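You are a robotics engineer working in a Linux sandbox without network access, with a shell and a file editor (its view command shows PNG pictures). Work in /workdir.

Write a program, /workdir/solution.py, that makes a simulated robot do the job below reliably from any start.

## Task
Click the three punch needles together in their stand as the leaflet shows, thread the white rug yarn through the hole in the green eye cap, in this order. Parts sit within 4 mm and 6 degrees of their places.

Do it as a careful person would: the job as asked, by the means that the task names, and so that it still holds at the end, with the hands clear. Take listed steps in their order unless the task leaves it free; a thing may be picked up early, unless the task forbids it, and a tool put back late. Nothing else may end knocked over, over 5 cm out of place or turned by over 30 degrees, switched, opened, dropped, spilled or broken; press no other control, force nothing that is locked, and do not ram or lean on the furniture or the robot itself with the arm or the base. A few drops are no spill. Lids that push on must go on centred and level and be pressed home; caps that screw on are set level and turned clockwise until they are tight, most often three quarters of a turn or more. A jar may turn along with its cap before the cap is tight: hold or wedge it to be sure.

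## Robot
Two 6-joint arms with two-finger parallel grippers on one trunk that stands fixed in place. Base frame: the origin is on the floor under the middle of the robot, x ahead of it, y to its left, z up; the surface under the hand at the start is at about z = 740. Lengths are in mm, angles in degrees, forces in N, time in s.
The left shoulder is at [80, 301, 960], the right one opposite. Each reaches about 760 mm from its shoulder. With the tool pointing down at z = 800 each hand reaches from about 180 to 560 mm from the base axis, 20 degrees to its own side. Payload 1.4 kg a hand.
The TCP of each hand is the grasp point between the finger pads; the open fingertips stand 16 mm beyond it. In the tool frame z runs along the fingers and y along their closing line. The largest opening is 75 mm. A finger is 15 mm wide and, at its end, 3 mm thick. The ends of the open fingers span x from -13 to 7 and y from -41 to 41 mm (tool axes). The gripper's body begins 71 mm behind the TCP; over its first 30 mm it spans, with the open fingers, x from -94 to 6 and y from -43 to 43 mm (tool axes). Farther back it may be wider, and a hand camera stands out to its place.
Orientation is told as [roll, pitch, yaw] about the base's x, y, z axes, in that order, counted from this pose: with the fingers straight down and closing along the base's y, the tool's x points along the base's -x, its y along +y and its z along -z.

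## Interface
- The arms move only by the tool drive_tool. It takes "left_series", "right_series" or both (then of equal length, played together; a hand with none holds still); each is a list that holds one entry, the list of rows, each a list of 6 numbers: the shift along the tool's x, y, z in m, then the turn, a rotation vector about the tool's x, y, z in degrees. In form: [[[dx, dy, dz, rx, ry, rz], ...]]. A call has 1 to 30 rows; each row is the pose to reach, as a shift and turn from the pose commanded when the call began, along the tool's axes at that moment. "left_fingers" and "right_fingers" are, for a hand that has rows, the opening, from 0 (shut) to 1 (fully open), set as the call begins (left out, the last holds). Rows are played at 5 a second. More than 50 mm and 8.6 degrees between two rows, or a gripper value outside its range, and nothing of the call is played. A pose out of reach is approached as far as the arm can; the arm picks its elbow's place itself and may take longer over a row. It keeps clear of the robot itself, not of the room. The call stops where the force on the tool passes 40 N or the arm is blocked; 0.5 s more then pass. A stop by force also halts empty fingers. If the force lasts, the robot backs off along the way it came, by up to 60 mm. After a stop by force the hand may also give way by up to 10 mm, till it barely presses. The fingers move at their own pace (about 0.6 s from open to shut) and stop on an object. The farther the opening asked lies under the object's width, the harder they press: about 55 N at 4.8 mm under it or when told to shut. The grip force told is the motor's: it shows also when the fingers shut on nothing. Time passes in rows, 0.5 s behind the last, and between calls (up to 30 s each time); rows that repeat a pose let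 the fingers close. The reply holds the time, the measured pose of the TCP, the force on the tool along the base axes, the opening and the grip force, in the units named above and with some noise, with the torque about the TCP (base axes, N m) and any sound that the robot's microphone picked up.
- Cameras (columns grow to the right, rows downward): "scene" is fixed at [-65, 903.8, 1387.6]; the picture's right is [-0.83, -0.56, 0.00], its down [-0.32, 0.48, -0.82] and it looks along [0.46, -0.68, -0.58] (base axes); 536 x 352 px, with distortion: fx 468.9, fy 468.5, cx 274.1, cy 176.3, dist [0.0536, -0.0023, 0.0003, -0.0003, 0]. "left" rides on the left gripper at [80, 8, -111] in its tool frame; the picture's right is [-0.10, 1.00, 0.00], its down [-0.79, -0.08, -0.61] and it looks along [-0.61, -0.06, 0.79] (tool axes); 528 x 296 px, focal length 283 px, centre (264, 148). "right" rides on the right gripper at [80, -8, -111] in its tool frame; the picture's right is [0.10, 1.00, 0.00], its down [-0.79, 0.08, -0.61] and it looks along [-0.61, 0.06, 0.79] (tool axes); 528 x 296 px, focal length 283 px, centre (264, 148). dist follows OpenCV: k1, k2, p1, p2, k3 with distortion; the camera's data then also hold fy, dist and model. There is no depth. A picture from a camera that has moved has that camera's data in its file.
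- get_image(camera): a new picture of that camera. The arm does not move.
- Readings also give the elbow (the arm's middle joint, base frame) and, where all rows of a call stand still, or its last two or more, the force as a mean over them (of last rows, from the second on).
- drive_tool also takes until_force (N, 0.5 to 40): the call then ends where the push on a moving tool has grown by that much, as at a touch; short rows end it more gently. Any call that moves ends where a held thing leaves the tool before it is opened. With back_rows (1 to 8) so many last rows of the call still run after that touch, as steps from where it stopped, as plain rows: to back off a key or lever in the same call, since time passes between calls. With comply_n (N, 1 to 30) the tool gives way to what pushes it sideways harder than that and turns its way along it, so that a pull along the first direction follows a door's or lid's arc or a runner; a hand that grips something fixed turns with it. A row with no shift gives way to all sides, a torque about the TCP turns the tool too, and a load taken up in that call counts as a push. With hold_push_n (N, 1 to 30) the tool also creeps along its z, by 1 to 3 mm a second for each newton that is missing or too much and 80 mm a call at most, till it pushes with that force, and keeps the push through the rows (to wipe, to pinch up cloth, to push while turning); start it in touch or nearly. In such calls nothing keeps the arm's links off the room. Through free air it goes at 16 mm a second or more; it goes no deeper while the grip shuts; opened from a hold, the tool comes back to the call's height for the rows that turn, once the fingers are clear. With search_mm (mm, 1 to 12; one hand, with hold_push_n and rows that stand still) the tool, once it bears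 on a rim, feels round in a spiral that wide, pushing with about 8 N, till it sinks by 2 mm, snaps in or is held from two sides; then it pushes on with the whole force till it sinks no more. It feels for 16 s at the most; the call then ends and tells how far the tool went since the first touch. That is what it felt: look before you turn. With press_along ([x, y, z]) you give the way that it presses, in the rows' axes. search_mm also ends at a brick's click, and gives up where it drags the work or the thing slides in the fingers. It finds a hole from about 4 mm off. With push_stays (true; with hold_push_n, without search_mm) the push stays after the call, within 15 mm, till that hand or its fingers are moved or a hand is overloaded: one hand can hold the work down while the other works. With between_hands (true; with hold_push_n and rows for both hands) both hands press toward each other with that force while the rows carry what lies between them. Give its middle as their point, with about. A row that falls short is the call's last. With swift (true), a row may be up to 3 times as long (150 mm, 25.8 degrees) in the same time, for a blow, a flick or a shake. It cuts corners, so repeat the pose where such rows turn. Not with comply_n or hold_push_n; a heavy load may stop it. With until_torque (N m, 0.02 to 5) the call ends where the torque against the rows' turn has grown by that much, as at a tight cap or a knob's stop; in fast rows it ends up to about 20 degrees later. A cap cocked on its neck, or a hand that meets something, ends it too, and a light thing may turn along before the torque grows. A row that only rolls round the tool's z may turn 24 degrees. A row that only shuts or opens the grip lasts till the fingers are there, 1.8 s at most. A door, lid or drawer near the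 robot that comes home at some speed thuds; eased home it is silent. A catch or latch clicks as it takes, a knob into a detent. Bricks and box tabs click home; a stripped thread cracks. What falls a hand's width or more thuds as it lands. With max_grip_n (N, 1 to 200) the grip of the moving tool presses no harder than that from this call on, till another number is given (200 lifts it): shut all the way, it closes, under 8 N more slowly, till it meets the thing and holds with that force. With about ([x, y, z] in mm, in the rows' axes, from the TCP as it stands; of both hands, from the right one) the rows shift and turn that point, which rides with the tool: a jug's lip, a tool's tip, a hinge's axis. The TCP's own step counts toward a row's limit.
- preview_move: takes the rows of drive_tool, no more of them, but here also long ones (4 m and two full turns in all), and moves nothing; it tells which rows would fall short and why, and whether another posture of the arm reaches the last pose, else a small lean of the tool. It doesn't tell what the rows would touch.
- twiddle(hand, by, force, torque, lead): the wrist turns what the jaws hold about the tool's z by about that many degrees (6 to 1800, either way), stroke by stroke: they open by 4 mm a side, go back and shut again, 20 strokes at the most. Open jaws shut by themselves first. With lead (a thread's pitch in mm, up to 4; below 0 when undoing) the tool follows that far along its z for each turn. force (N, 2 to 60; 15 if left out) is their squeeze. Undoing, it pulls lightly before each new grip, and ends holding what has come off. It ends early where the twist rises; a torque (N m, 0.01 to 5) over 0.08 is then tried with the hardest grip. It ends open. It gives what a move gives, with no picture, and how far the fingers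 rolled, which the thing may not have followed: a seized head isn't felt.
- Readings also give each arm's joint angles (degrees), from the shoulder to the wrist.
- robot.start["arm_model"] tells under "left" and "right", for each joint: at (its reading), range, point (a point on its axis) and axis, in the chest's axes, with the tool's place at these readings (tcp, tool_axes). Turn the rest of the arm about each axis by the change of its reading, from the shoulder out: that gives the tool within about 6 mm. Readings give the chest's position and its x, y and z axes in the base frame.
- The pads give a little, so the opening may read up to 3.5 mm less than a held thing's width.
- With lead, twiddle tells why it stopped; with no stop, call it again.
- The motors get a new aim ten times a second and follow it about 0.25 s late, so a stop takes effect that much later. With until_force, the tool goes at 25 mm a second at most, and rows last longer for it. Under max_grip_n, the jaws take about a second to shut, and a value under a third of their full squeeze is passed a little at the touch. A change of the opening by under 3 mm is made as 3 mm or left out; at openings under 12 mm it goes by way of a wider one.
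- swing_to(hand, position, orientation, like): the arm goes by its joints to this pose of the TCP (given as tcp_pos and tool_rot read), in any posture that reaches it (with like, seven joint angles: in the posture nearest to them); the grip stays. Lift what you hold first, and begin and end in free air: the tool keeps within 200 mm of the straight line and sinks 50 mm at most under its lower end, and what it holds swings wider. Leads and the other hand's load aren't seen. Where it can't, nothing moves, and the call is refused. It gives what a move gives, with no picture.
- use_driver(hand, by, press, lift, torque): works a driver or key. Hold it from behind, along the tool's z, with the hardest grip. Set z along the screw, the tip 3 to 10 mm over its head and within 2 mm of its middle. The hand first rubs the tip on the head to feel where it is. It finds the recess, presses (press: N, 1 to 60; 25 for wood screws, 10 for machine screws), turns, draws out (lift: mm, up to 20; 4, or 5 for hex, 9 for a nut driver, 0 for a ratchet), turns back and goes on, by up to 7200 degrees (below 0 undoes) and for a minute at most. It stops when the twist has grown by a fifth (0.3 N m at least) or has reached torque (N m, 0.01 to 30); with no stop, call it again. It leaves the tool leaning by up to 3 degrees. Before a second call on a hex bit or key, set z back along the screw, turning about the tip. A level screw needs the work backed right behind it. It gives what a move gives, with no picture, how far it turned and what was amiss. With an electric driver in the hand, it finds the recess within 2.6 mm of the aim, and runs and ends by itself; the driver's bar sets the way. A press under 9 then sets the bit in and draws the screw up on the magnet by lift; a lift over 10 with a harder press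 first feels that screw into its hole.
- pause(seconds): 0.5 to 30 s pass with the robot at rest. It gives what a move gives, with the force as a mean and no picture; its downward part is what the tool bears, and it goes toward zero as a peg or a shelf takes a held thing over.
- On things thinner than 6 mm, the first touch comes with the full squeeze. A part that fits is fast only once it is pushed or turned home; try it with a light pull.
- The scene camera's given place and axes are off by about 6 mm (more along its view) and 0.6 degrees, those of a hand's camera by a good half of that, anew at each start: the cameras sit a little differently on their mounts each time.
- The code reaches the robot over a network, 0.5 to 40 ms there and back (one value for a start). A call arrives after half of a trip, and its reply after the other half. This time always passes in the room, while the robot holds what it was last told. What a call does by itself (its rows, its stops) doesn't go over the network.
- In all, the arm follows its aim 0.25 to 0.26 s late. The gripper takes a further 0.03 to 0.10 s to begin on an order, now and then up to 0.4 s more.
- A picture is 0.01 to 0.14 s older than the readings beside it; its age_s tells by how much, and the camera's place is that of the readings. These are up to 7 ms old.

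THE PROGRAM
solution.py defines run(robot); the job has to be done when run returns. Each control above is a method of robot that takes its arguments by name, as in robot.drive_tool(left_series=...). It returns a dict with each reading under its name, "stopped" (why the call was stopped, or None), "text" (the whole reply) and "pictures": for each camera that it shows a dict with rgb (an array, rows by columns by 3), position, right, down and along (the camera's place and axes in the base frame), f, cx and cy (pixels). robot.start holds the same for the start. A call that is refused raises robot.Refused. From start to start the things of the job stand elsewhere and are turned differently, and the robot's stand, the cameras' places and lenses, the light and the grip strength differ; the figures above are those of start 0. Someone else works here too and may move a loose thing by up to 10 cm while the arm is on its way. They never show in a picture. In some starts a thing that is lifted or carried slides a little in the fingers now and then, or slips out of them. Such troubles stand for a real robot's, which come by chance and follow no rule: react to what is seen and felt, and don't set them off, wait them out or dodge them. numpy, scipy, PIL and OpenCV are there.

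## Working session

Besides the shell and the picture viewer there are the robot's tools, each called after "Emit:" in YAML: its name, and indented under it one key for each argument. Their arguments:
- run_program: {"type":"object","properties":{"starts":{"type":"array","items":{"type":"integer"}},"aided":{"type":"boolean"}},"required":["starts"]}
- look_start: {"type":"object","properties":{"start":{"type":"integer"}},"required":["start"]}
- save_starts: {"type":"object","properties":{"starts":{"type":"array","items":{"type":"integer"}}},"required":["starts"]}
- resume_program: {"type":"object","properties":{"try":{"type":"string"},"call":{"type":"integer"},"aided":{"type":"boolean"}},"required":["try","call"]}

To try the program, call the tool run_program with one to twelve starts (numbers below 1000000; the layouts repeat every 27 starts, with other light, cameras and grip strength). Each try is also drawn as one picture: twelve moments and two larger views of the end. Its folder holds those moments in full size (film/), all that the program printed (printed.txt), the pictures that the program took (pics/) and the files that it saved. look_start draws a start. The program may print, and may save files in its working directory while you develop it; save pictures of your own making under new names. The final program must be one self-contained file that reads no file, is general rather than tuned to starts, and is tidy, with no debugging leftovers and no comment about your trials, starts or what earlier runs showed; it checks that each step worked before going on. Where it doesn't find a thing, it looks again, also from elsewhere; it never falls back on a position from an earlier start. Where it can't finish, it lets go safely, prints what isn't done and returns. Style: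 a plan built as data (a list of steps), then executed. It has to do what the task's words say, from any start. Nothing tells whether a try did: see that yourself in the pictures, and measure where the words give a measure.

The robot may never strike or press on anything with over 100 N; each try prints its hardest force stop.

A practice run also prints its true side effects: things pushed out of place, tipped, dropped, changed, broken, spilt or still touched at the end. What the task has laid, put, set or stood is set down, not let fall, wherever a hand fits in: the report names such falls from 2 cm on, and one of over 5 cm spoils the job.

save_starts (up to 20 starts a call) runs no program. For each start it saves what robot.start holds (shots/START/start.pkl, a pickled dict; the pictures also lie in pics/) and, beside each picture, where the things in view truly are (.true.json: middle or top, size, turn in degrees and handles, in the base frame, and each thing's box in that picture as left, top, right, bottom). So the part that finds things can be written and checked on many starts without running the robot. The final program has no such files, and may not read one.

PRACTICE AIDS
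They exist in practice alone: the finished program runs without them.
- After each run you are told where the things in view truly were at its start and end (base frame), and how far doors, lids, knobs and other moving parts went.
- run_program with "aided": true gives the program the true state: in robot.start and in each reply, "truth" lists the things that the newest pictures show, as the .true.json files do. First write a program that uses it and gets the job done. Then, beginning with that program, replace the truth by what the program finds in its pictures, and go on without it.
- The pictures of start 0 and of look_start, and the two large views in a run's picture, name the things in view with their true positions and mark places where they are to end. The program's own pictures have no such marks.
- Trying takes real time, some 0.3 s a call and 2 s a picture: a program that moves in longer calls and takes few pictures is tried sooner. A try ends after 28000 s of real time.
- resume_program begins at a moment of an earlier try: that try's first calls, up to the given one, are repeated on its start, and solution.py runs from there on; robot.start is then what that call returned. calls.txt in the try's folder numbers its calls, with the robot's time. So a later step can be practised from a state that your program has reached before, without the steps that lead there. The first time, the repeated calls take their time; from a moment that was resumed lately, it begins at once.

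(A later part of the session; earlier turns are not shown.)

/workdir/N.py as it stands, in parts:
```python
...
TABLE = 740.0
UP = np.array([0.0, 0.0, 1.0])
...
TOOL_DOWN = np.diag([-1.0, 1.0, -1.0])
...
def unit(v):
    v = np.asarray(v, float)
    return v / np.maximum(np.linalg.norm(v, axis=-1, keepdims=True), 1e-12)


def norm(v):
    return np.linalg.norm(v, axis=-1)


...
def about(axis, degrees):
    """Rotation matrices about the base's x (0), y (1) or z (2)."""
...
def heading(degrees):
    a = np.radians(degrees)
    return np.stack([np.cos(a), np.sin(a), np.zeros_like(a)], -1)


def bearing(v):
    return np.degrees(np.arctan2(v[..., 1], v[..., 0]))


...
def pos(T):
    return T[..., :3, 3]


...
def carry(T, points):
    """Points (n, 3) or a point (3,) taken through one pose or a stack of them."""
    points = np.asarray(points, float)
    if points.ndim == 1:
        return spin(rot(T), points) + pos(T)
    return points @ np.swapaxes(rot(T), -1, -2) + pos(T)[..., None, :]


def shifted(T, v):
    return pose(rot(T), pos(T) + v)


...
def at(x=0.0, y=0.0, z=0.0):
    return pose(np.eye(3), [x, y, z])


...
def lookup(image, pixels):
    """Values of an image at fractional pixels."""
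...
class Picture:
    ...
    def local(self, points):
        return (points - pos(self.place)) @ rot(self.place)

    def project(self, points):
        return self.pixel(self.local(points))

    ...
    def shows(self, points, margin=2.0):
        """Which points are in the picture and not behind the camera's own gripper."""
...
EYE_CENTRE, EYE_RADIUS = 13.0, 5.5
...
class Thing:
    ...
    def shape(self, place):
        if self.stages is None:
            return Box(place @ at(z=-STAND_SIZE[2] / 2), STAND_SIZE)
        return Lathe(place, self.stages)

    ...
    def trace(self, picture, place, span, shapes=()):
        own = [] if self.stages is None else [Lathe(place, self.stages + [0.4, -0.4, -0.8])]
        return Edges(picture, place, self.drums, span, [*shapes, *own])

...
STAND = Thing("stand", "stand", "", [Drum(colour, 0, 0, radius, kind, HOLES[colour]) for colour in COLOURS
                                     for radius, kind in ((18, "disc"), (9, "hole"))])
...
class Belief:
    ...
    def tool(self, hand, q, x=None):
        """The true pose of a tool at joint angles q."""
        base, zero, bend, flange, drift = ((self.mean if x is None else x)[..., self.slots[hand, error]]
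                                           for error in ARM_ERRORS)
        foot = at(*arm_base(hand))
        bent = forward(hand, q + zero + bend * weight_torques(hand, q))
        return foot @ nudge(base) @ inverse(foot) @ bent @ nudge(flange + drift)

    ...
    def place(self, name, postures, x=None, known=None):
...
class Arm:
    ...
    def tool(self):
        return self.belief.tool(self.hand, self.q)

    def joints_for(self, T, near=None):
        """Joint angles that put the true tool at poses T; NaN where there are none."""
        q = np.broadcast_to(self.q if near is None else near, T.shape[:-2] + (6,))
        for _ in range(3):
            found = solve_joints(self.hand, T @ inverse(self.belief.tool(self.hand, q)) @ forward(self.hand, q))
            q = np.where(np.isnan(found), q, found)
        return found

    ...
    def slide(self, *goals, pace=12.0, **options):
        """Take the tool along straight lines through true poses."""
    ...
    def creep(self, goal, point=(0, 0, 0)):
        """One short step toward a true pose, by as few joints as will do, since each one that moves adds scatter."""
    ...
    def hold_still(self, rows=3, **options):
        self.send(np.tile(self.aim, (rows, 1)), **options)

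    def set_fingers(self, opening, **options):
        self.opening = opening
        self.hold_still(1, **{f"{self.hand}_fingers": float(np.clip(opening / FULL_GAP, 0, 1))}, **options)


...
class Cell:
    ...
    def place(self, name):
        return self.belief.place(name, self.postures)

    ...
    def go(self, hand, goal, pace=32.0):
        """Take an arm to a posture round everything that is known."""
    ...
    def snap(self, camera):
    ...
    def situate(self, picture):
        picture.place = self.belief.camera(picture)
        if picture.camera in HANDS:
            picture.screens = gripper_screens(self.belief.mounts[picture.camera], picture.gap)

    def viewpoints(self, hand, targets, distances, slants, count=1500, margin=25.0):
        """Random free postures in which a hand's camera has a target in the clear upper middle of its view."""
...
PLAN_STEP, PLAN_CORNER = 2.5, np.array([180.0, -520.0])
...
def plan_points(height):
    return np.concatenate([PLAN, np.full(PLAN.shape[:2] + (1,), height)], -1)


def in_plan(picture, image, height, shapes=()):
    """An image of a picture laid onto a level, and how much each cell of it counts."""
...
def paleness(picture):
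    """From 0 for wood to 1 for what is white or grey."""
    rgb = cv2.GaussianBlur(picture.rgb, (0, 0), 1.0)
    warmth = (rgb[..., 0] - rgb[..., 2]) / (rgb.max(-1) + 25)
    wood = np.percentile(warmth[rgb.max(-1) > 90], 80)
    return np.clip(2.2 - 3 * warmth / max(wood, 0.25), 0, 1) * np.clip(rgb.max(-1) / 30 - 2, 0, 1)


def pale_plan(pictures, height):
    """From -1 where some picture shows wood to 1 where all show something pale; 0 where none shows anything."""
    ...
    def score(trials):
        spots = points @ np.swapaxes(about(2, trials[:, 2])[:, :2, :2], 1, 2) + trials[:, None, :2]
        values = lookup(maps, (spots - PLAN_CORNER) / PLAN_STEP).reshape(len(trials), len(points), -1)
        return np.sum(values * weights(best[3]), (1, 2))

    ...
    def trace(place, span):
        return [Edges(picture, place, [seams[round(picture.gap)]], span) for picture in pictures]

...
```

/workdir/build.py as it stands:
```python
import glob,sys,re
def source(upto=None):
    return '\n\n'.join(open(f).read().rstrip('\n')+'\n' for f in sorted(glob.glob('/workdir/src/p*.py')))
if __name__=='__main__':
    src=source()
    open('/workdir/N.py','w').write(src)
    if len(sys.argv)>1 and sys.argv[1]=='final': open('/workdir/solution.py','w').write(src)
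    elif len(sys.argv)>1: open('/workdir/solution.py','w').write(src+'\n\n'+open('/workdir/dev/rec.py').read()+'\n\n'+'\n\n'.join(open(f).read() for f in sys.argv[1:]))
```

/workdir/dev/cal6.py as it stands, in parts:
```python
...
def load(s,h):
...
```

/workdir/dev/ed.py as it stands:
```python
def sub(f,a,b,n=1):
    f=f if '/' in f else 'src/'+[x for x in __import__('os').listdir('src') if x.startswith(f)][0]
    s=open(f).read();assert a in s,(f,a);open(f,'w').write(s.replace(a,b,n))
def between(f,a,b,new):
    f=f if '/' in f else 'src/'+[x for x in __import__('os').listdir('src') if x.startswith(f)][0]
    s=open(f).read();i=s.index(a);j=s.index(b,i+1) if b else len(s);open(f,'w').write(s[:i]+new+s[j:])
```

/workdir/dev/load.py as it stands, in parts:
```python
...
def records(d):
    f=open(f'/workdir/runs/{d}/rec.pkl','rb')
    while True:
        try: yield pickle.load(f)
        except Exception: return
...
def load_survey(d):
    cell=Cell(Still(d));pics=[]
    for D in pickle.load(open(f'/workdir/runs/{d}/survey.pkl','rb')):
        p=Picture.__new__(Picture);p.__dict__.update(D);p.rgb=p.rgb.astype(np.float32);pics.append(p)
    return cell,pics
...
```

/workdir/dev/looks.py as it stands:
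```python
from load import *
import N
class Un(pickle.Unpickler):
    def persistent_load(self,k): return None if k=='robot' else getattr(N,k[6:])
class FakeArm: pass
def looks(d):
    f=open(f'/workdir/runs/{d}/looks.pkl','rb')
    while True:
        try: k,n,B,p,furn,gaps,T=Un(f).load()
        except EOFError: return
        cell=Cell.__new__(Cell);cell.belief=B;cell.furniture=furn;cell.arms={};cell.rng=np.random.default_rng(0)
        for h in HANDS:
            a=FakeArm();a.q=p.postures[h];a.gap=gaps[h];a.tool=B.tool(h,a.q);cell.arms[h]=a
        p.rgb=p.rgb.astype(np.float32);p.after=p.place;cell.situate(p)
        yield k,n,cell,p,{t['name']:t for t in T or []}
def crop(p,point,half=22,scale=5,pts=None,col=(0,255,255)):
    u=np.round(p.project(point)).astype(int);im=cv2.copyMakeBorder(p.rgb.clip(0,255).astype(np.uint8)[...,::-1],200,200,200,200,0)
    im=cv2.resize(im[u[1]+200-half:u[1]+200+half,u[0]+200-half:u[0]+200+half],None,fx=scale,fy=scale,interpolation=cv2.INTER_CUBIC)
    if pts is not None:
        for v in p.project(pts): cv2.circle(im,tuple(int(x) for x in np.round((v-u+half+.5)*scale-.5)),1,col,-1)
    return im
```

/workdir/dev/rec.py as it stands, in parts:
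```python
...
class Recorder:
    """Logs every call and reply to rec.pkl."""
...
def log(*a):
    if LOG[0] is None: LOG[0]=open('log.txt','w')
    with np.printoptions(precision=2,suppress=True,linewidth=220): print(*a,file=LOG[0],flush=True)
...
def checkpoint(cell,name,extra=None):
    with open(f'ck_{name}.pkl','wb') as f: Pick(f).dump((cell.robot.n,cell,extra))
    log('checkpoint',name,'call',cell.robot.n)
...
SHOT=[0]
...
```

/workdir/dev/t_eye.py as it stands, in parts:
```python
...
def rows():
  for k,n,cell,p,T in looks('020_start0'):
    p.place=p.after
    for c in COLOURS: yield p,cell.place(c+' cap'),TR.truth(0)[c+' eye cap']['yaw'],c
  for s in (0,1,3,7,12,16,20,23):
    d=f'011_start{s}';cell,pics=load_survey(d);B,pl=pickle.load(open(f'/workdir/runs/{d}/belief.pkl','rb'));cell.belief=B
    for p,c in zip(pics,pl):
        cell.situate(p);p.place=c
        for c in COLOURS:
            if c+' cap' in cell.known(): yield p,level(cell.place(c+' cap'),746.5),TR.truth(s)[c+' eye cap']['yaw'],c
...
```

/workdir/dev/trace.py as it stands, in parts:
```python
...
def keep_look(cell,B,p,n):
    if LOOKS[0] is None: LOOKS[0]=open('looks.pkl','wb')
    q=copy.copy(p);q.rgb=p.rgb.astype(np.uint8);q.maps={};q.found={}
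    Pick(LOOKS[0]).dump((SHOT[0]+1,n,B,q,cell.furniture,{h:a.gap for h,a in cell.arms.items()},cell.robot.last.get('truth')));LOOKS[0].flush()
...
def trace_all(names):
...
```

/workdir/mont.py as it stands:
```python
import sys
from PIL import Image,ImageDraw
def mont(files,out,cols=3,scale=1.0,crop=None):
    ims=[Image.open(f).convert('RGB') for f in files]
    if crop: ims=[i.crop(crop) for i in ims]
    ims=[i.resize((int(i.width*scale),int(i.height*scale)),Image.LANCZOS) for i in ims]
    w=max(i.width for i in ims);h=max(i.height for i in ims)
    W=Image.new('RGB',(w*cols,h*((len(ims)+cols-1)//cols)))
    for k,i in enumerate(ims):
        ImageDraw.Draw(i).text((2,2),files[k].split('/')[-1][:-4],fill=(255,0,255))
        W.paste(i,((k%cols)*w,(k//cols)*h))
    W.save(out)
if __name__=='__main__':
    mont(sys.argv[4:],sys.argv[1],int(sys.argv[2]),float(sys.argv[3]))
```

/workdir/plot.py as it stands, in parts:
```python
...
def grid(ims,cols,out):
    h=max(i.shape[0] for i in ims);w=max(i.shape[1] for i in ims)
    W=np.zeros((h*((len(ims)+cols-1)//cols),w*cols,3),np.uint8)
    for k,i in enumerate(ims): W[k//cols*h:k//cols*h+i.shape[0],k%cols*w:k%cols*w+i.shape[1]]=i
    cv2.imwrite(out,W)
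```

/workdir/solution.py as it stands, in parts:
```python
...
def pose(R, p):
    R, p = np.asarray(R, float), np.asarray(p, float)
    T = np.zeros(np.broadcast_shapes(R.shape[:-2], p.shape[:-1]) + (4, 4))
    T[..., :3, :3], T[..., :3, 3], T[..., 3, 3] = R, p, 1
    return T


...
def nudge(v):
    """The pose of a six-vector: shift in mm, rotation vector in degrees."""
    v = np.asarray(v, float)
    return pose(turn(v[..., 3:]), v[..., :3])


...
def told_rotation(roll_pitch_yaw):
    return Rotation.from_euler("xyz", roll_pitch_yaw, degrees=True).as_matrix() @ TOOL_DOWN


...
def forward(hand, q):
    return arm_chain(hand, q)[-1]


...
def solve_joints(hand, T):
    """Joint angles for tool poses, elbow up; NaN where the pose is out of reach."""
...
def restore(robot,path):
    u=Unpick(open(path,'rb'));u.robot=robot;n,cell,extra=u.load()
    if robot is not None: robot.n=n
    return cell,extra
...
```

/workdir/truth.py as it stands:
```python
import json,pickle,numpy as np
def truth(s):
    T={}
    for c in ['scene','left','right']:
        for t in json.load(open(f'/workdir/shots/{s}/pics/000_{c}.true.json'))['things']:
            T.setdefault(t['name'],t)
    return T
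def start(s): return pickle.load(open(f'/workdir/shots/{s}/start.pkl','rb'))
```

```bash
cd /workdir && cut -c1-170 runs/021_start0/log.txt
```

```text
>inspect blue cap left [call 132]
  look 1 l found 3 missed [] blue cap: 40/40 moved 0.3 err [ 0.3  0.  -0. ] tilt 0/0 yaw -4 z 753
eye -6.000000016985622
>pick blue cap left p30 r60 s1.20 [call 134]
  fingers l 44 -> 43.7 f [-0.3 -0.4  1.1]
  look 2 l found 6 missed ['green point'] blue cap: 22/40 moved 0.2 err [ 0.1 -0.2 -0.2] tilt 0/0 yaw -4 z 753
  look 3 l found 4 missed ['green point', 'blue cap'] blue cap: - moved 0.0 err [ 0.1 -0.2 -0.2] tilt 0/0 yaw -4 z 753
  creep [ 0.8  0.1 -0.  -0.4 -0.  -0.2] f [ 1.8 -1.3 -0.7]
  fingers l 0 -> 23.4 f [ 0.4 -0.1  1. ]
  look 4 l found 6 missed ['green point'] blue cap: 23/25 moved 1.3 err [ 0.3  1.  -1.1] tilt 2/0 yaw -3 z 803
>seat blue cap left p30 r60 s1.20 [call 145]
  look 5 l found 3 missed [] blue cap: 15/24 moved 1.4 err [ 1.4  0.  -1.3] tilt 1/2 yaw -79 z 930
  look 6 l found 3 missed [] blue cap: 17/25 moved 0.7 err [ 1.3 -0.6 -1.5] tilt 1/2 yaw -79 z 912
  creep [-1.1  0.1 -3.   0.1  1.  -0.1] f [-0.2  0.1  1.5]
  creep [ 0.2  0.  -1.6  0.2  0.6 -0.4] f [ 2.7 -0.8 -1.7]
  creep [ 2.3 -0.7  3.9 -0.2 -0.4 -0.3] f [ 5.2 -0.7  1.2]
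  creep [ 1.6 -0.7  1.7 -0.2 -0.1 -0.1] f [-1.9  1.5  0. ]
  creep [ 0.8 -0.6  0.6 -0.   0.1 -0.6] f [ 0.4 -0.2  0.8]
  creep [ 0.6  0.1  0.2  0.1  0.2 -0.2] f [0.6 0.5 0.3]
  look 7 l found 3 missed [] blue cap: 18/25 moved 0.7 err [ 1.6 -0.  -1.7] tilt 0/2 yaw -79 z 910
  creep [-2.3  0.6 -2.5  0.6  1.4 -0.3] f [-1.4  1.8  0.1]
  creep [ 2.2 -0.  -0.   0.5  0.2 -0.4] f [ 3.1  0.3 -0.4]
  creep [ 1.1 -0.3  3.   0.1  0.2  0.2] f [-0.4  0.2 -1.7]
  creep [ 0.2 -0.2  0.5  0.1  0.5  0.3] f [-0.9  0.3 -0.2]
  creep [-0.9  0.2 -1.3  0.4  1.2  0.2] f [-3.9  0.7  0.1]
  creep [ 0.4 -0.1  0.9  0.4  0.7  0. ] f [1.3 0.5 1.3]
  creep [-0.   0.1  0.4  0.4  0.9 -0. ] f [-1.7  0.8  2. ]
  creep [-0.4 -0.1 -0.8  0.4  0.8 -0.1] f [0.8 0.1 1.9]
  fingers l 44 -> 44.5 f [-0.5  0.4  1.3]
>inspect blue cap left [call 166]
  look 8 l found 4 missed ['blue handle'] blue cap: 38/40 moved 0.5 err [ 0.8  0.9 -0.8] tilt 0/0 yaw -79 z 898
eye 99.8018621584462
>click blue cap [call 168]
  >plan_press blue cap [call 168]
   -> left p20 r300 s0.24
  fingers l 44 -> 44.5 f [-3.4  3.4 -1.3]
  look 9 l found 5 missed [] blue cap: 33/40 moved 0.4 err [ 0.8  0.9 -0.4] tilt 0/0 yaw -79 z 898
  look 10 l found 5 missed [] blue cap: 33/40 moved 0.2 err [ 1.   0.9 -0.6] tilt 0/0 yaw -79 z 898
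  creep [-1.4  0.  -1.9  0.1  0.5  0.1] f [-4.8  2.7 -0.3]
  creep [ 2.  -1.2 -0.7  0.   0.  -0.4] f [ 3.  -0.5  0.8]
  creep [1.4 0.7 0.4 0.6 0.  0.4] f [ 4.8 -1.2 -0.6]
  creep [ 0.4 -0.7  0.1  0.2  0.3  0.3] f [ 0.1  0.5 -1.5]
  fingers l 0 -> 23.4 f [ 2.4 -0.6 -0.4]
  lean 5 f [-3.2  1.3  0.2] is [-0.2 -0.4 -0.6 -0.2  0.   0.2] lead [ 0.2  0.2  0.3 -1.2 -0.5  0.3] snaps 1
  lean 9 f [ 4.2 -1.7  5.9] is [-1.  -0.2 -1.3 -0.1  0.2  0.2] lead [ 0.1  1.4  1.4  1.4 -0.5 -0.2] snaps 1
  lean 12 f [-0.4  0.7  8. ] is [ 1.4 -1.1 -1.9 -0.3 -0.3  0.2] lead [ 0.2  2.3  1.6 -0.6 -0.9  0.2] snaps 1
  lean 15 f [-3.   1.2  9. ] is [ 0.6 -0.8 -3.4 -0.2 -0.   0.2] lead [ 0.1  3.5  2.   0.4 -0.9  0.1] snaps 1
  lean 17 f [-2.5  1.2 13. ] is [-2.4  0.3 -4.8  0.1  0.8  0.1] lead [ 0.1  4.7  3.3  2.4 -1.1 -0.3] snaps 1
  lean 19 f [ 3.6 -1.6 18.5] is [-5.5  1.4 -8.5  0.3  1.4  0. ] lead [ 0.   5.6  4.4  4.1 -1.1 -0.6] snaps 2
  fingers l 44 -> 44.5 f [-1.1  0.6 -1.8]
>inspect blue cap left [call 189]
  look 11 l found 5 missed ['blue handle'] blue cap: 35/40 moved 0.8 err [0.4 0.6 1.8] tilt 0/0 yaw -79 z 896
eye 99.83016641331378
checkpoint blue_cap call 192
```

```bash
cd /workdir/dev && cat > t_lead.py <<'E'
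from load import *
import solution as S
def series(d,ck):
    cell,_=S.restore(None,f'/workdir/runs/{ck}');aim={h:a.aim.copy() for h,a in cell.arms.items()};mot={h:a.motor.copy() for h,a in cell.arms.items()}
    for n,k,r in records(d):
        if n!='drive_tool': continue
        h='left' if 'left_series' in k else 'right';rows=np.array(k[h+'_series'][0])
        new=solve_joints(h,forward(h,aim[h])@nudge(rows[-1]*[1e3,1e3,1e3,1,1,1]));m=solve_joints(h,pose(told_rotation(r[h+'_tool_rot']),r[h+'_tcp_pos']))
        yield len(rows),aim[h]-mot[h],new-aim[h],m-mot[h],new-m,m
        aim[h],mot[h]=new,m
for n,l0,da,dm,l1,m in series('021_start0','020_start0/ck_blue_handle.pkl'):
    if n==1 and np.abs(da).max()>0.01: print(' | '.join('%5.2f %5.2f>%5.2f m%5.2f'%(l0[j],l0[j]+da[j],l1[j],dm[j]) if abs(da[j])>0.02 or abs(dm[j])>0.04 else ' '*24 for j in range(5)))
    elif n>1: print(n,l1[:5].round(2),m.round())
E
python3 t_lead.py | head -44
```

```text
18 [-0.05  1.04  0.39 -0.92 -0.62] [ -7.  26. 124.  22.  69.  92.]
17 [ 0.35  0.8  -0.6  -0.48  0.38] [ 20.  25. 115.  28. 119.  71.]
6 [ 0.43  1.09  0.34 -0.92  0.31] [ 20.  31. 118.  20. 119.  71.]
4 [ 0.44  0.88  0.14 -0.83 -0.5 ] [ 21.  32. 118.  18. 119.  71.]
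                         |                          |                          | -0.83 -1.40>-0.55 m-0.86 | -0.50 -1.16>-0.59 m-0.58
2 [ 0.43  0.86 -0.11 -0.43 -0.63] [ 21.  32. 119.  17. 119.  71.]
7 [-0.03 -0.49 -1.11  1.07 -0.36] [ 20.  24. 116.  27. 119.  70.]
20 [-0.29  0.83 -0.71 -0.77 -0.68] [16. 21. 93. 32. 87. -7.]
4 [ 0.34  0.65  0.79 -1.29 -0.55] [16. 21. 96. 29. 87. -6.]
                         |  0.65  1.33> 1.04 m 0.29 |  0.79  0.77> 0.01 m 0.76 | -1.29 -1.28>-0.48 m-0.80 | -0.55 -0.87>-0.39 m-0.48
                         |  1.04 -1.21>-0.99 m-0.22 |  0.01  0.06> 0.15 m-0.09 | -0.48 -1.18>-0.98 m-0.21 | -0.39 -0.39>-0.45 m 0.06
 0.32  0.32> 0.27 m 0.05 | -0.99 -1.19>-0.55 m-0.64 |                          | -0.98 -0.98>-0.61 m-0.37 |                         
                         | -0.55  1.46> 1.16 m 0.30 |  0.16  0.12>-0.08 m 0.20 | -0.61  0.50> 0.58 m-0.09 | -0.48 -0.48>-0.39 m-0.09
                         |  1.16  1.16> 1.05 m 0.11 | -0.08 -0.08>-0.03 m-0.05 |  0.58  1.10> 0.85 m 0.25 | -0.39 -0.39>-0.21 m-0.18
                         |                          | -0.03 -0.03>-0.14 m 0.11 |  0.85  1.07> 1.12 m-0.05 | -0.21  0.80> 0.33 m 0.46
                         |  1.04  1.04> 0.93 m 0.12 | -0.14 -0.14>-0.20 m 0.06 |  1.12  1.36> 0.64 m 0.72 |  0.33  0.33> 0.28 m 0.05
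                         |  0.93 -1.07>-0.84 m-0.23 | -0.20 -0.16>-0.15 m-0.01 |  0.64 -1.60>-0.51 m-1.10 |  0.28  0.29> 0.16 m 0.14
                         | -0.84 -0.98>-0.50 m-0.48 | -0.15 -0.14>-0.19 m 0.05 | -0.51  0.50> 0.14 m 0.36 |  0.16  0.15> 0.20 m-0.04
                         | -0.50  1.42> 1.13 m 0.28 | -0.19 -0.23>-0.48 m 0.25 |  0.14  0.35> 0.57 m-0.22 |  0.20  0.19> 0.25 m-0.06
                         |  1.13  1.44> 0.86 m 0.58 | -0.48 -0.49>-0.25 m-0.24 |  0.57  0.57> 0.12 m 0.46 |  0.25  0.25> 0.19 m 0.07
 0.27  0.27> 0.15 m 0.12 |                          | -0.25  1.30> 0.72 m 0.59 |  0.12 -2.31>-1.22 m-1.09 |  0.19  0.19> 0.10 m 0.08
                         |  0.89  1.21> 1.02 m 0.19 |  0.72  0.71> 0.52 m 0.19 | -1.22 -1.22>-1.04 m-0.18 |                         
 0.18  0.18> 0.12 m 0.07 |  1.02  1.03> 0.97 m 0.06 |  0.52  1.22> 0.48 m 0.74 | -1.04 -1.97>-1.08 m-0.90 |                         
7 [-0.31 -0.9  -0.56  0.38  0.07] [16. 20. 90. 36. 87. -7.]
22 [ 0.27  1.45 -1.53  1.16  0.49] [ 34.  43.  63.  72. 118. -69.]
30 [ 0.33 -0.53 -0.12 -0.44 -0.46] [ 19.  37.  61.  69. 107.  56.]
6 [ 0.21  0.87 -0.42 -0.09  0.28] [ 19.  37.  70.  60. 108.  56.]
4 [ 0.14  1.23 -0.14 -0.39 -0.68] [ 19.  37.  71.  58. 107.  56.]
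                         |  1.23  1.51> 1.06 m 0.45 | -0.14 -0.14>-0.26 m 0.12 | -0.39 -0.66>-0.52 m-0.14 | -0.68 -0.87>-0.54 m-0.33
 0.16  0.16> 0.11 m 0.04 |  1.06  1.07> 0.76 m 0.31 | -0.26 -1.47>-0.70 m-0.77 | -0.52 -0.52>-0.35 m-0.17 | -0.54 -0.54>-0.59 m 0.05
                         |  0.76 -0.89>-0.76 m-0.13 | -0.70 -0.70>-0.45 m-0.25 | -0.35  1.45> 0.72 m 0.73 | -0.59  0.71>-0.04 m 0.75
                         |                          | -0.45 -0.45>-0.53 m 0.08 |  0.72  0.95> 0.88 m 0.08 | -0.04 -0.92>-0.29 m-0.62
2 [ 0.09 -0.69 -0.48  0.58 -0.4 ] [ 19.  38.  70.  59. 107.  56.]
6 [ 0.13  0.37 -0.31 -0.91 -0.45] [ 19.  38.  70.  59. 107.  56.]
6 [ 0.02  1.59  0.8   1.74 -0.47] [ 19.  38.  71.  59. 107.  56.]
6 [ 0.15  2.47  0.98 -0.28 -0.93] [ 19.  38.  71.  58. 107.  56.]
6 [ 0.07  3.72  1.45  0.73 -0.95] [ 19.  38.  71.  58. 107.  56.]
6 [ 0.02  4.89  2.68  2.72 -1.08] [ 19.  38.  71.  59. 107.  56.]
6 [-0.04  5.81  3.79  4.42 -1.08] [ 19.  38.  71.  59. 107.  56.]
5 [ 0.1  -0.65 -0.87  0.99 -0.37] [ 19.  38.  71.  59. 107.  56.]
7 [-0.34  1.35 -1.36  1.06 -0.37] [ 19.  38.  59.  71. 107.  56.]
18 [-0.26  1.08 -0.11 -0.02 -0.66] [ 1. 41. 64. 74. 68. 80.]
17 [-0.24 -0.26  0.46 -0.6   0.42] [-55. -11. 111.  70.  90.   0.]
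```

```bash
cd /workdir/dev && cat > t_mosaic.py <<'E'
from load import *
import plot
ims=[]
for s in (0,1,3,7,12,16,20,23):
    d=f'011_start{s}';cell,pics=load_survey(d);B,pl=pickle.load(open(f'/workdir/runs/{d}/belief.pkl','rb'));cell.belief=B
    G=np.stack(np.meshgrid(np.arange(300,830,1.3),np.arange(-460,200,1.3)),-1);G=np.dstack([G,np.full(G.shape[:2],741.5)]);best=np.zeros(G.shape[:2]);im=np.zeros(G.shape)
    for p,c in zip(pics,pl):
        cell.situate(p);p.place=c;way=pos(p.place)-G;w=p.shows(G,3)*way[...,2]/norm(way)**2
        m=w>best;im[m]=lookup(p.rgb,p.project(G))[m];best=np.maximum(best,w)
    im=np.ascontiguousarray(im[::-1,:,::-1].clip(0,255).astype(np.uint8));cv2.putText(im,str(s),(5,20),0,.7,(0,0,255),2);ims.append(im)
plot.grid(ims,4,'/workdir/v/m.png')
E
python3 t_mosaic.py
```

```text
(no output)
```

View /workdir/v/m.png

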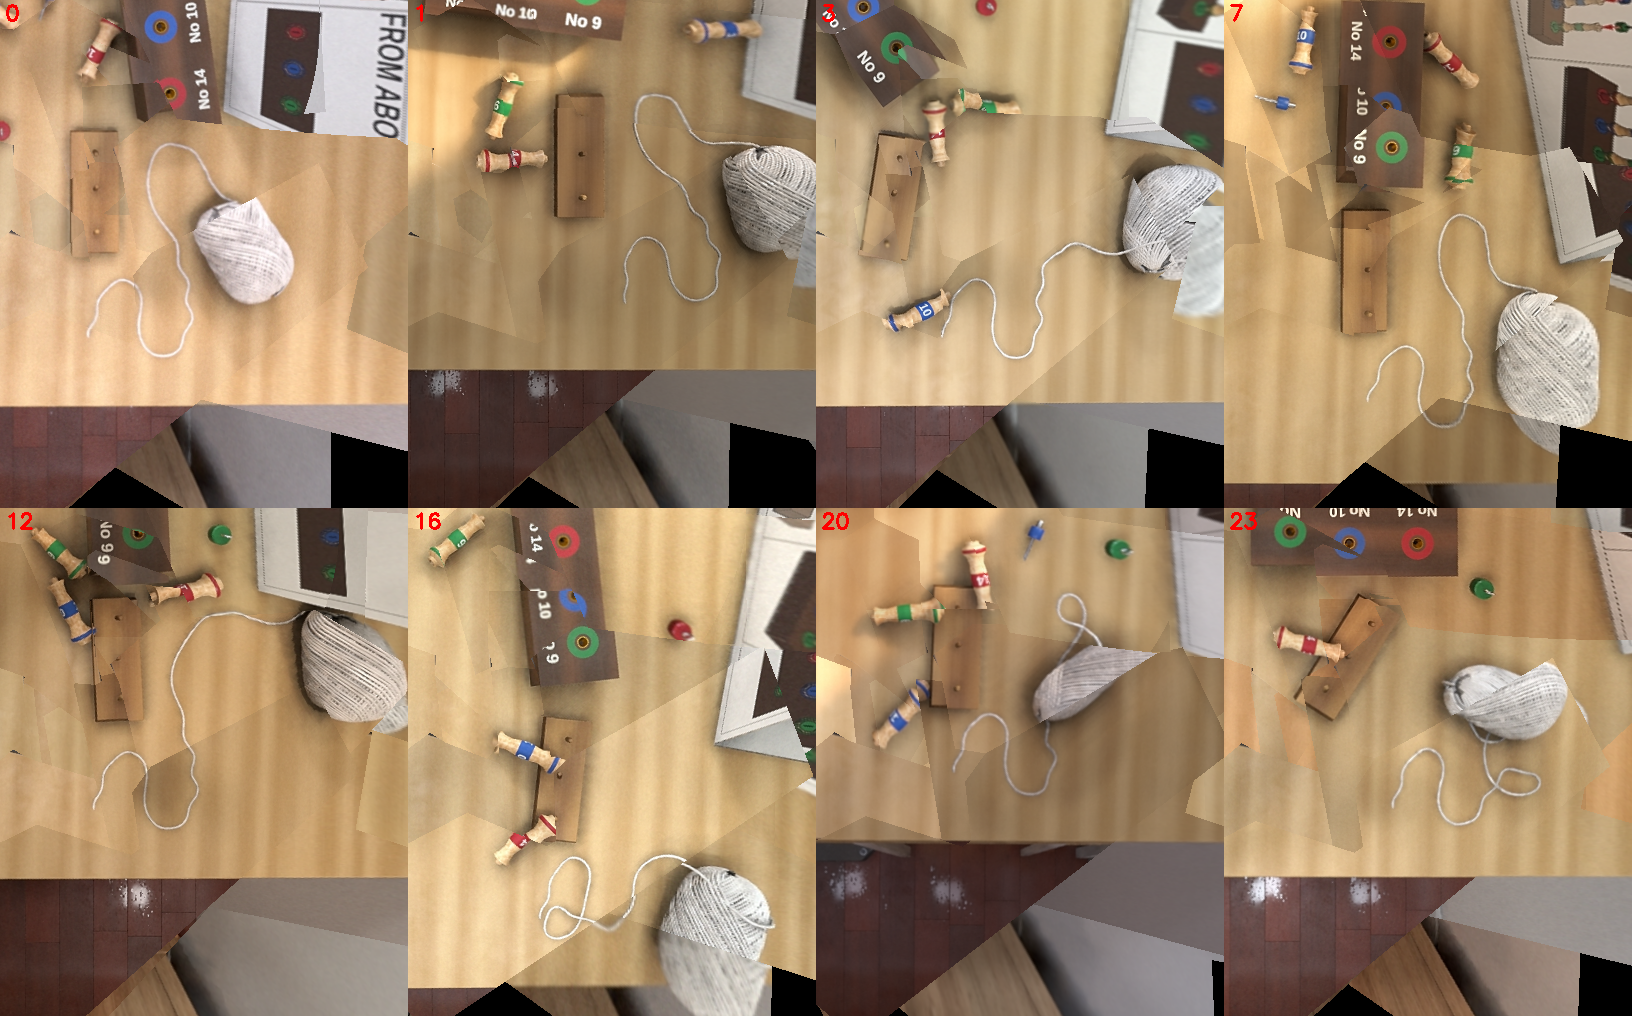

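```bash
cd /workdir
cat > src/pb_yarn.py <<'E'
# ---------------------------------------------------------------- finding the yarn

YARN_LEVEL = TABLE + 1.5


def strands(picture, width):
    """From 0 to 1, where a picture shows a white line on something darker, about so many pixels wide."""
    blue = cv2.GaussianBlur(picture.rgb[..., 2], (0, 0), 0.25 * width)
    size = 2 * round(width) + 3
    ground = cv2.morphologyEx(blue, cv2.MORPH_OPEN, cv2.getStructuringElement(cv2.MORPH_ELLIPSE, (size, size)))
    return np.clip(2.5 * (blue - ground) / (ground + 25) - 0.15, 0, 1) * paleness(picture) ** 0.5


def follow_strand(value, start, direction, step, most=1000.0):
    """Points along a line on the table, as far as value(points) shows it."""
    path, turns = [start], np.arange(-44.0, 45, 4)
    while len(path) * step < most:
        ways = heading(direction + turns)
        values = value(path[-1] + ways[:, None] * step * np.array([0.7, 1.2, 1.8, 2.5])[:, None])
        k = np.argmax(values.mean(-1) * (1 - (turns / 90) ** 2))
        if values[k].max() < 0.22:
            break
        path.append(path[-1] + step * ways[k])
        direction += turns[k]
    path = np.array(path)
    return path[:1 + max([0, *np.flatnonzero(value(path) > 0.22)])]


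def strand_through(value, seed, step):
    """The whole line that passes through a point."""
    directions = np.arange(0.0, 180, 10)
    probes = seed + heading(directions)[:, None] * step * np.linspace(-3, 3, 9)[:, None]
    direction = directions[value(probes).mean(-1).argmax()]
    return np.vstack([follow_strand(value, seed, direction + 180, step)[:0:-1], follow_strand(value, seed, direction, step)])


def spot_yarn(pictures, shapes):
    """The yarn on the table as a line of points that begins at its free end, or None."""
    total = weights = 0
    for picture in pictures:
        line, weight = in_plan(picture, strands(picture, 2.5), YARN_LEVEL, shapes)
        total, weights = total + weight**2 * line, weights + weight**2
    wood = pale_plan(pictures, TABLE) < -0.2
    plan = (total / (weights + 0.002) * (ndimage.uniform_filter(1.0 * wood, 9) > 0.3)).astype(np.float32)

    def value(points):
        return lookup(plan, (points[..., :2] - PLAN_CORNER) / PLAN_STEP)

    fresh, ends = cv2.GaussianBlur(plan, (0, 0), 1.0), []
    while fresh.max() > 0.2:
        seed = plan_points(YARN_LEVEL).reshape(-1, 3)[fresh.argmax()]
        line = strand_through(value, seed, 4.0)
        for cell in np.round((line[:, :2] - PLAN_CORNER) / PLAN_STEP).astype(int):
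            cv2.circle(fresh, tuple(map(int, cell)), 3, 0, -1)
        for way in (line, line[::-1]) if len(line) > 20 else ():
            ahead = way[0] + heading(bearing(way[0] - way[3]) + np.arange(-60, 61, 15)) * np.array([[[10]], [[20]], [[30]]])
            clear = lookup(wood.astype(np.float32), (ahead[..., :2] - PLAN_CORNER) / PLAN_STEP).mean()
            ends.append((clear**2 * value(way).sum(), way))
    return max(ends, key=lambda end: end[0])[1] if ends else None, plan, ends
E
python3 build.py && cd dev && cat > t_yarn.py <<'E'
from load import *
import plot
ims=[]
for s in (0,1,3,7,12,16,20,23):
    d=f'011_start{s}';cell,pics=load_survey(d);B,pl=pickle.load(open(f'/workdir/runs/{d}/belief.pkl','rb'));cell.belief=B
    for p,c in zip(pics,pl): cell.situate(p);p.place=c
    t=time.time();line,plan,ends=spot_yarn(pics,[STAND.shape(cell.place('stand'))])
    print(s,round(time.time()-t,1),[(round(float(a)),w[0,:2].round().tolist(),4*len(w)) for a,w in sorted(ends,key=lambda e:-e[0])[:4]])
    im=cv2.resize(np.dstack([plan*255]*3).astype(np.uint8),None,fx=1.6,fy=1.6)
    px=lambda w:np.round((w[...,:2]-PLAN_CORNER)/PLAN_STEP*1.6).astype(np.int32)
    for a,w in ends: cv2.polylines(im,[px(w)],False,(255,128,0))
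    cv2.polylines(im,[px(line)],False,(0,0,255));cv2.circle(im,tuple(map(int,px(line[0]))),5,(0,255,0))
    ims.append(im[20:440,60:460][::-1])
plot.grid(ims,4,'/workdir/v/m.png')
E
python3 t_yarn.py
```

```text
0 1.2 [(88, [415.0, -238.0], 652), (14, [595.0, -60.0], 652)]
1 1.1 [(104, [582.0, -193.0], 724), (103, [582.0, -192.0], 724), (45, [765.0, 5.0], 724), (16, [762.0, -5.0], 724)]
3 1.0 [(61, [481.0, -184.0], 432), (0, [708.0, -125.0], 432)]
7 1.1 [(102, [485.0, -320.0], 696), (45, [705.0, -179.0], 696), (16, [661.0, 257.0], 320), (7, [706.0, -178.0], 100)]
12 1.0 [(95, [420.0, -189.0], 688), (13, [715.0, 65.0], 688), (2, [637.0, 111.0], 96), (2, [633.0, 203.0], 96)]
16 1.1 [(75, [470.0, -333.0], 548), (3, [680.0, -277.0], 548)]
20 1.1 [(50, [478.0, -142.0], 340), (7, [620.0, 4.0], 208), (1, [600.0, -79.0], 340), (0, [668.0, 17.0], 208)]
23 1.1 [(83, [520.0, -189.0], 520), (10, [722.0, 409.0], 148), (10, [620.0, -82.0], 520), (4, [755.0, 270.0], 148)]
```

View /workdir/v/m.png

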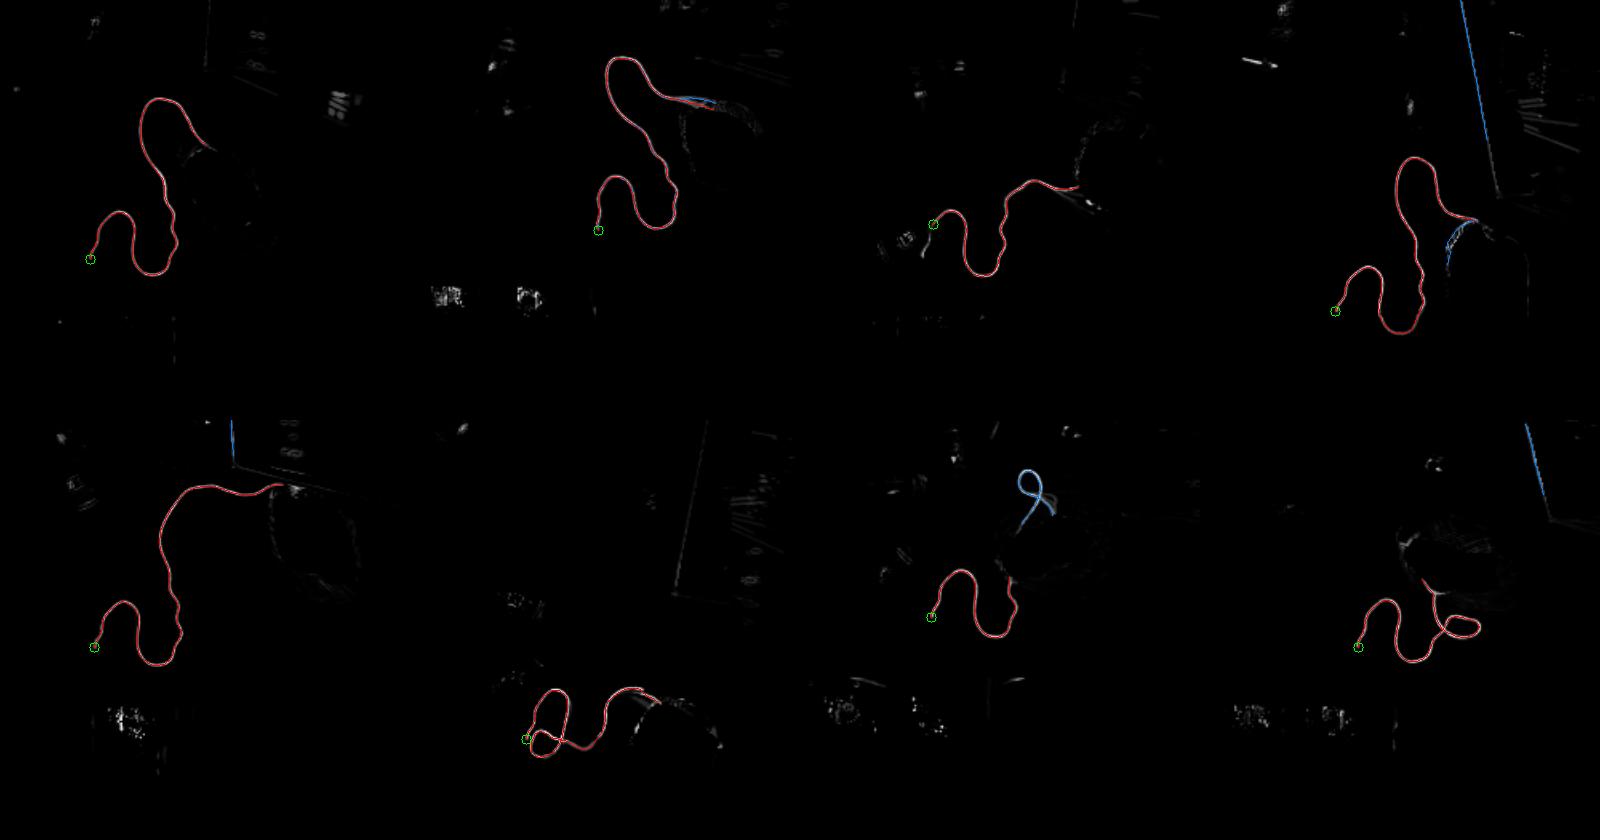

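```bash
cd /workdir && cat > dev/exp4.py <<'E'
def raw(cell,hand,tag):
    p=cell.snap(hand);SHOT[0]+=1;cv2.imwrite(f'o{SHOT[0]:03d}_{tag}.png',p.rgb[...,::-1]);keep_look(cell,cell.belief,p,tag);return p
def near_end(p,line):
    img=strands(p,3*p.f[0]/norm(p.local(line[0])));value=lambda P:lookup(img,p.project(P))*p.shows(P)
    seeds=line[8]+np.array([(x,y,0) for x in range(-8,9) for y in range(-8,9)]);seed=seeds[value(seeds).argmax()]
    L=strand_through(value,seed,1.5);return min((L,L[::-1]),key=lambda w:norm(w[0]-line[0]))
def view(cell,hand,target,dist,slants,score=None,count=3000):
    q,c=cell.viewpoints(hand,target,dist,slants,count);k=np.argmin(norm(q-cell.arms[hand].q)/100+(score(c) if score else 0));cell.go(hand,q[k])
def run(robot):
    robot=Recorder(robot);cell,_=restore(robot,'/workdir/runs/021_start0/ck_blue_cap.pkl');trace_all([]);VERBOSE[0]=True
    try:
        arm=cell.arms['right'];view(cell,'right',np.array([430,-200,742.]),(280,320),(0,15));p=raw(cell,'right','wide')
        line=spot_yarn([p],[])[0];log('end',line[0],len(line))
        view(cell,'right',line[4],(150,180),(0,10));p=raw(cell,'right','close');line=near_end(p,line);log('end',line[0],len(line))
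        OUT=25
        def target(h):
            a,b=line[round(OUT/1.5)],line[round((OUT+14)/1.5)];x=unit(a-b);R=np.column_stack([x,np.cross(-UP,x),-UP])
            return pose(R,(a+b)/2*[1,1,0]+(TABLE+h)*UP)@at(1.2,0,-15.5)
        arm.set_fingers(16);cell.go('right',arm.joints_for(target(35)));p=raw(cell,'right','hover');line=near_end(p,line);log('end',line[0],len(line))
        arm.slide(target(6));p=raw(cell,'right','low');line2=near_end(p,line);log('end',line2[0],len(line2))
        checkpoint(cell,'low',line)
        for h in (3,1,-1,-2,-3,-4):
            arm.creep(target(h));arm.hold_still(3);log(h,'tip z',carry(arm.tool,[0,0,15.5])[2],arm.force)
            if arm.force[2]>4.5: break
        raw(cell,'right','down');arm.set_fingers(0);arm.hold_still(2);raw(cell,'right','shut')
        arm.slide(shifted(arm.tool,60*UP));raw(cell,'right','up');log('gap',arm.gap)
        eye=carry(cell.place('blue cap'),[0,0,EYE_CENTRE]);log('eye',eye)
        T=pose(about(2,-90)@TOOL_DOWN,[380,-60,915]);cell.go('right',arm.joints_for(T));raw(cell,'right','there')
        tip=carry(arm.tool,[12,0,14])
        view(cell,'left',tip,(130,170),(65,90),lambda c:-5*np.abs(c[:,:3,2]@arm.tool[:3,1]),20000);p=raw(cell,'left','side');log('cam',pos(p.place),p.project(tip))
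        checkpoint(cell,'held')
    except Exception: log(traceback.format_exc());print(traceback.format_exc()[-300:])
E
python3 build.py dev/trace.py dev/exp4.py
```

```text
(no output)
```

Emit:
resume_program:
  try: "021_start0"
  call: 192
  aided: true

```text
start 0: the program ran to its end; ended at 319 s after 27 calls; force stops 0; side effects: rug yarn is still touched; picture: runs/022_start0/film.png
truly, at the start (base frame, mm): needle stand middle [514.0, 172.0, 763.0], turned 98.0 degrees; red needle point middle [482.0, 600.0, 748.0], turned 48.0 degrees; blue needle point middle [371.0, 197.0, 748.0], turned 162.0 degrees; green needle point middle [413.0, 464.0, 748.0], turned -56.0 degrees; red needle handle middle [436.0, 133.0, 753.0], turned -32.0 degrees; red eye cap middle [311.0, 30.0, 753.0], turned -177.0 degrees; blue needle handle middle [297.0, 190.0, 753.0], turned -122.0 degrees; blue eye cap middle [423.0, 223.0, 753.0], turned -4.0 degrees; green needle handle middle [354.0, 250.0, 753.0], turned 129.0 degrees; green eye cap middle [253.0, 440.0, 753.0], turned 20.0 degrees; white rug yarn middle [523.0, -133.0, 743.0]; point block middle [481.0, 405.0, 760.0], turned -90.0 degrees; handle rest middle [431.0, -50.0, 750.0], turned -90.0 degrees; needle leaflet middle [709.0, 259.0, 873.0], turned -94.0 degrees; rug wool skein middle [610.0, -134.0, 775.0], turned -60.0 degrees
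truly, at the end (base frame, mm): needle stand middle [514.0, 172.0, 763.0], turned 98.0 degrees; red needle point middle [482.0, 600.0, 748.0], turned 48.0 degrees; blue needle point middle [506.0, 171.0, 782.0], turned 133.0 degrees; green needle point middle [413.0, 464.0, 748.0], turned -56.0 degrees; red needle handle middle [436.0, 133.0, 753.0], turned -32.0 degrees; red eye cap middle [311.0, 30.0, 753.0], turned -177.0 degrees; blue needle handle middle [506.0, 171.0, 845.0], turned -134.0 degrees; blue eye cap middle [506.0, 171.0, 896.0], turned -80.0 degrees; green needle handle middle [354.0, 250.0, 753.0], turned 129.0 degrees; green eye cap middle [253.0, 440.0, 753.0], turned 20.0 degrees; white rug yarn middle [486.0, -86.0, 771.0]; handle rest middle [431.0, -50.0, 750.0], turned -90.0 degrees; rug wool skein middle [610.0, -134.0, 775.0], turned -60.0 degrees; point block middle [481.0, 405.0, 760.0], turned -90.0 degrees
[ WARN:0@59.631] global loadsave.cpp:1063 imwrite_ Unsupported depth image for selected encoder is fallbacked to CV_8U.
send(np.array(aims + aims[-1:]), **options)
    ~~~~~~~~~^^^^^^^^^^^^^^^^^^^^^^^^^^^^^^^^^^^^^^^
  File "solution.py", line 932, in send
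    raise Trouble(f"the {self.hand} arm stopped short: {(reply['stopped'] or 'out of reach')[:90]}")
<run_path>.Trouble: the right arm stopped short: out of reach
```

```bash
cd /workdir && cut -c1-170 runs/022_start0/log.txt; python3 mont.py v/m.png 3 1 runs/022_start0/o0*.png
```

```text
end [ 412.53 -234.01  741.5 ] 38
end [ 414.43 -235.73  741.5 ] 128
fingers r 16 -> 16.0 f [-0.4  0.1  0. ]
end [ 416.38 -236.7   741.5 ] 50
end [ 416.78 -237.45  741.5 ] 50
checkpoint low call 201
creep [-2.5  0.2 -2.1  0.2  0.6  0.1] f [1.4 0.9 0.6]
3 tip z 740.6552536836219 [-0.49 -0.54  1.88]
creep [-0.7 -0.2 -0.2 -0.2  0.1  0.2] f [-0.1 -0.7  1.2]
1 tip z 740.7901154664079 [-1.69 -0.71  1.32]
creep [ 0.4  0.2  1.7 -0.1 -0.2  0.2] f [-1.4 -0.5  3.2]
-1 tip z 740.6022918044398 [-1.71 -0.58  2.93]
creep [ 0.4  0.2  2.2 -0.1 -0.1  0.2] f [-0.8 -0.2  4.2]
-2 tip z 740.2431381088224 [-0.99 -0.12  4.49]
creep [ 0.4  0.2  3.1 -0.1 -0.1  0.2] f [-1.7  1.1  5.7]
-3 tip z 740.1476828160627 [-1.48  0.02  6.09]
fingers r 0 -> 0.0 f [-2.7 -0.4  5.5]
gap 0.0
eye [496.06 173.94 904.45]
Traceback (most recent call last):
  File "solution.py", line 1997, in run
    T=pose(about(2,-90)@TOOL_DOWN,[380,-60,915]);cell.go('right',arm.joints_for(T));raw(cell,'right','there')
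                                                 ~~~~~~~^^^^^^^^^^^^^^^^^^^^^^^^^^^
  File "solution.py", line 1152, in go
    self.arms[hand].swing(stations, pace)
    ~~~~~~~~~~~~~~~~~~~~~^^^^^^^^^^^^^^^^
  File "solution.py", line 970, in swing
    self.follow(np.vstack(rows))
    ~~~~~~~~~~~^^^^^^^^^^^^^^^^^
  File "solution.py", line 945, in follow
    self.send(np.array(aims + aims[-1:]), **options)
    ~~~~~~~~~^^^^^^^^^^^^^^^^^^^^^^^^^^^^^^^^^^^^^^^
  File "solution.py", line 932, in send
    raise Trouble(f"the {self.hand} arm stopped short: {(reply['stopped'] or 'out of reach')[:90]}")
<run_path>.Trouble: the right arm stopped short: out of reach
```

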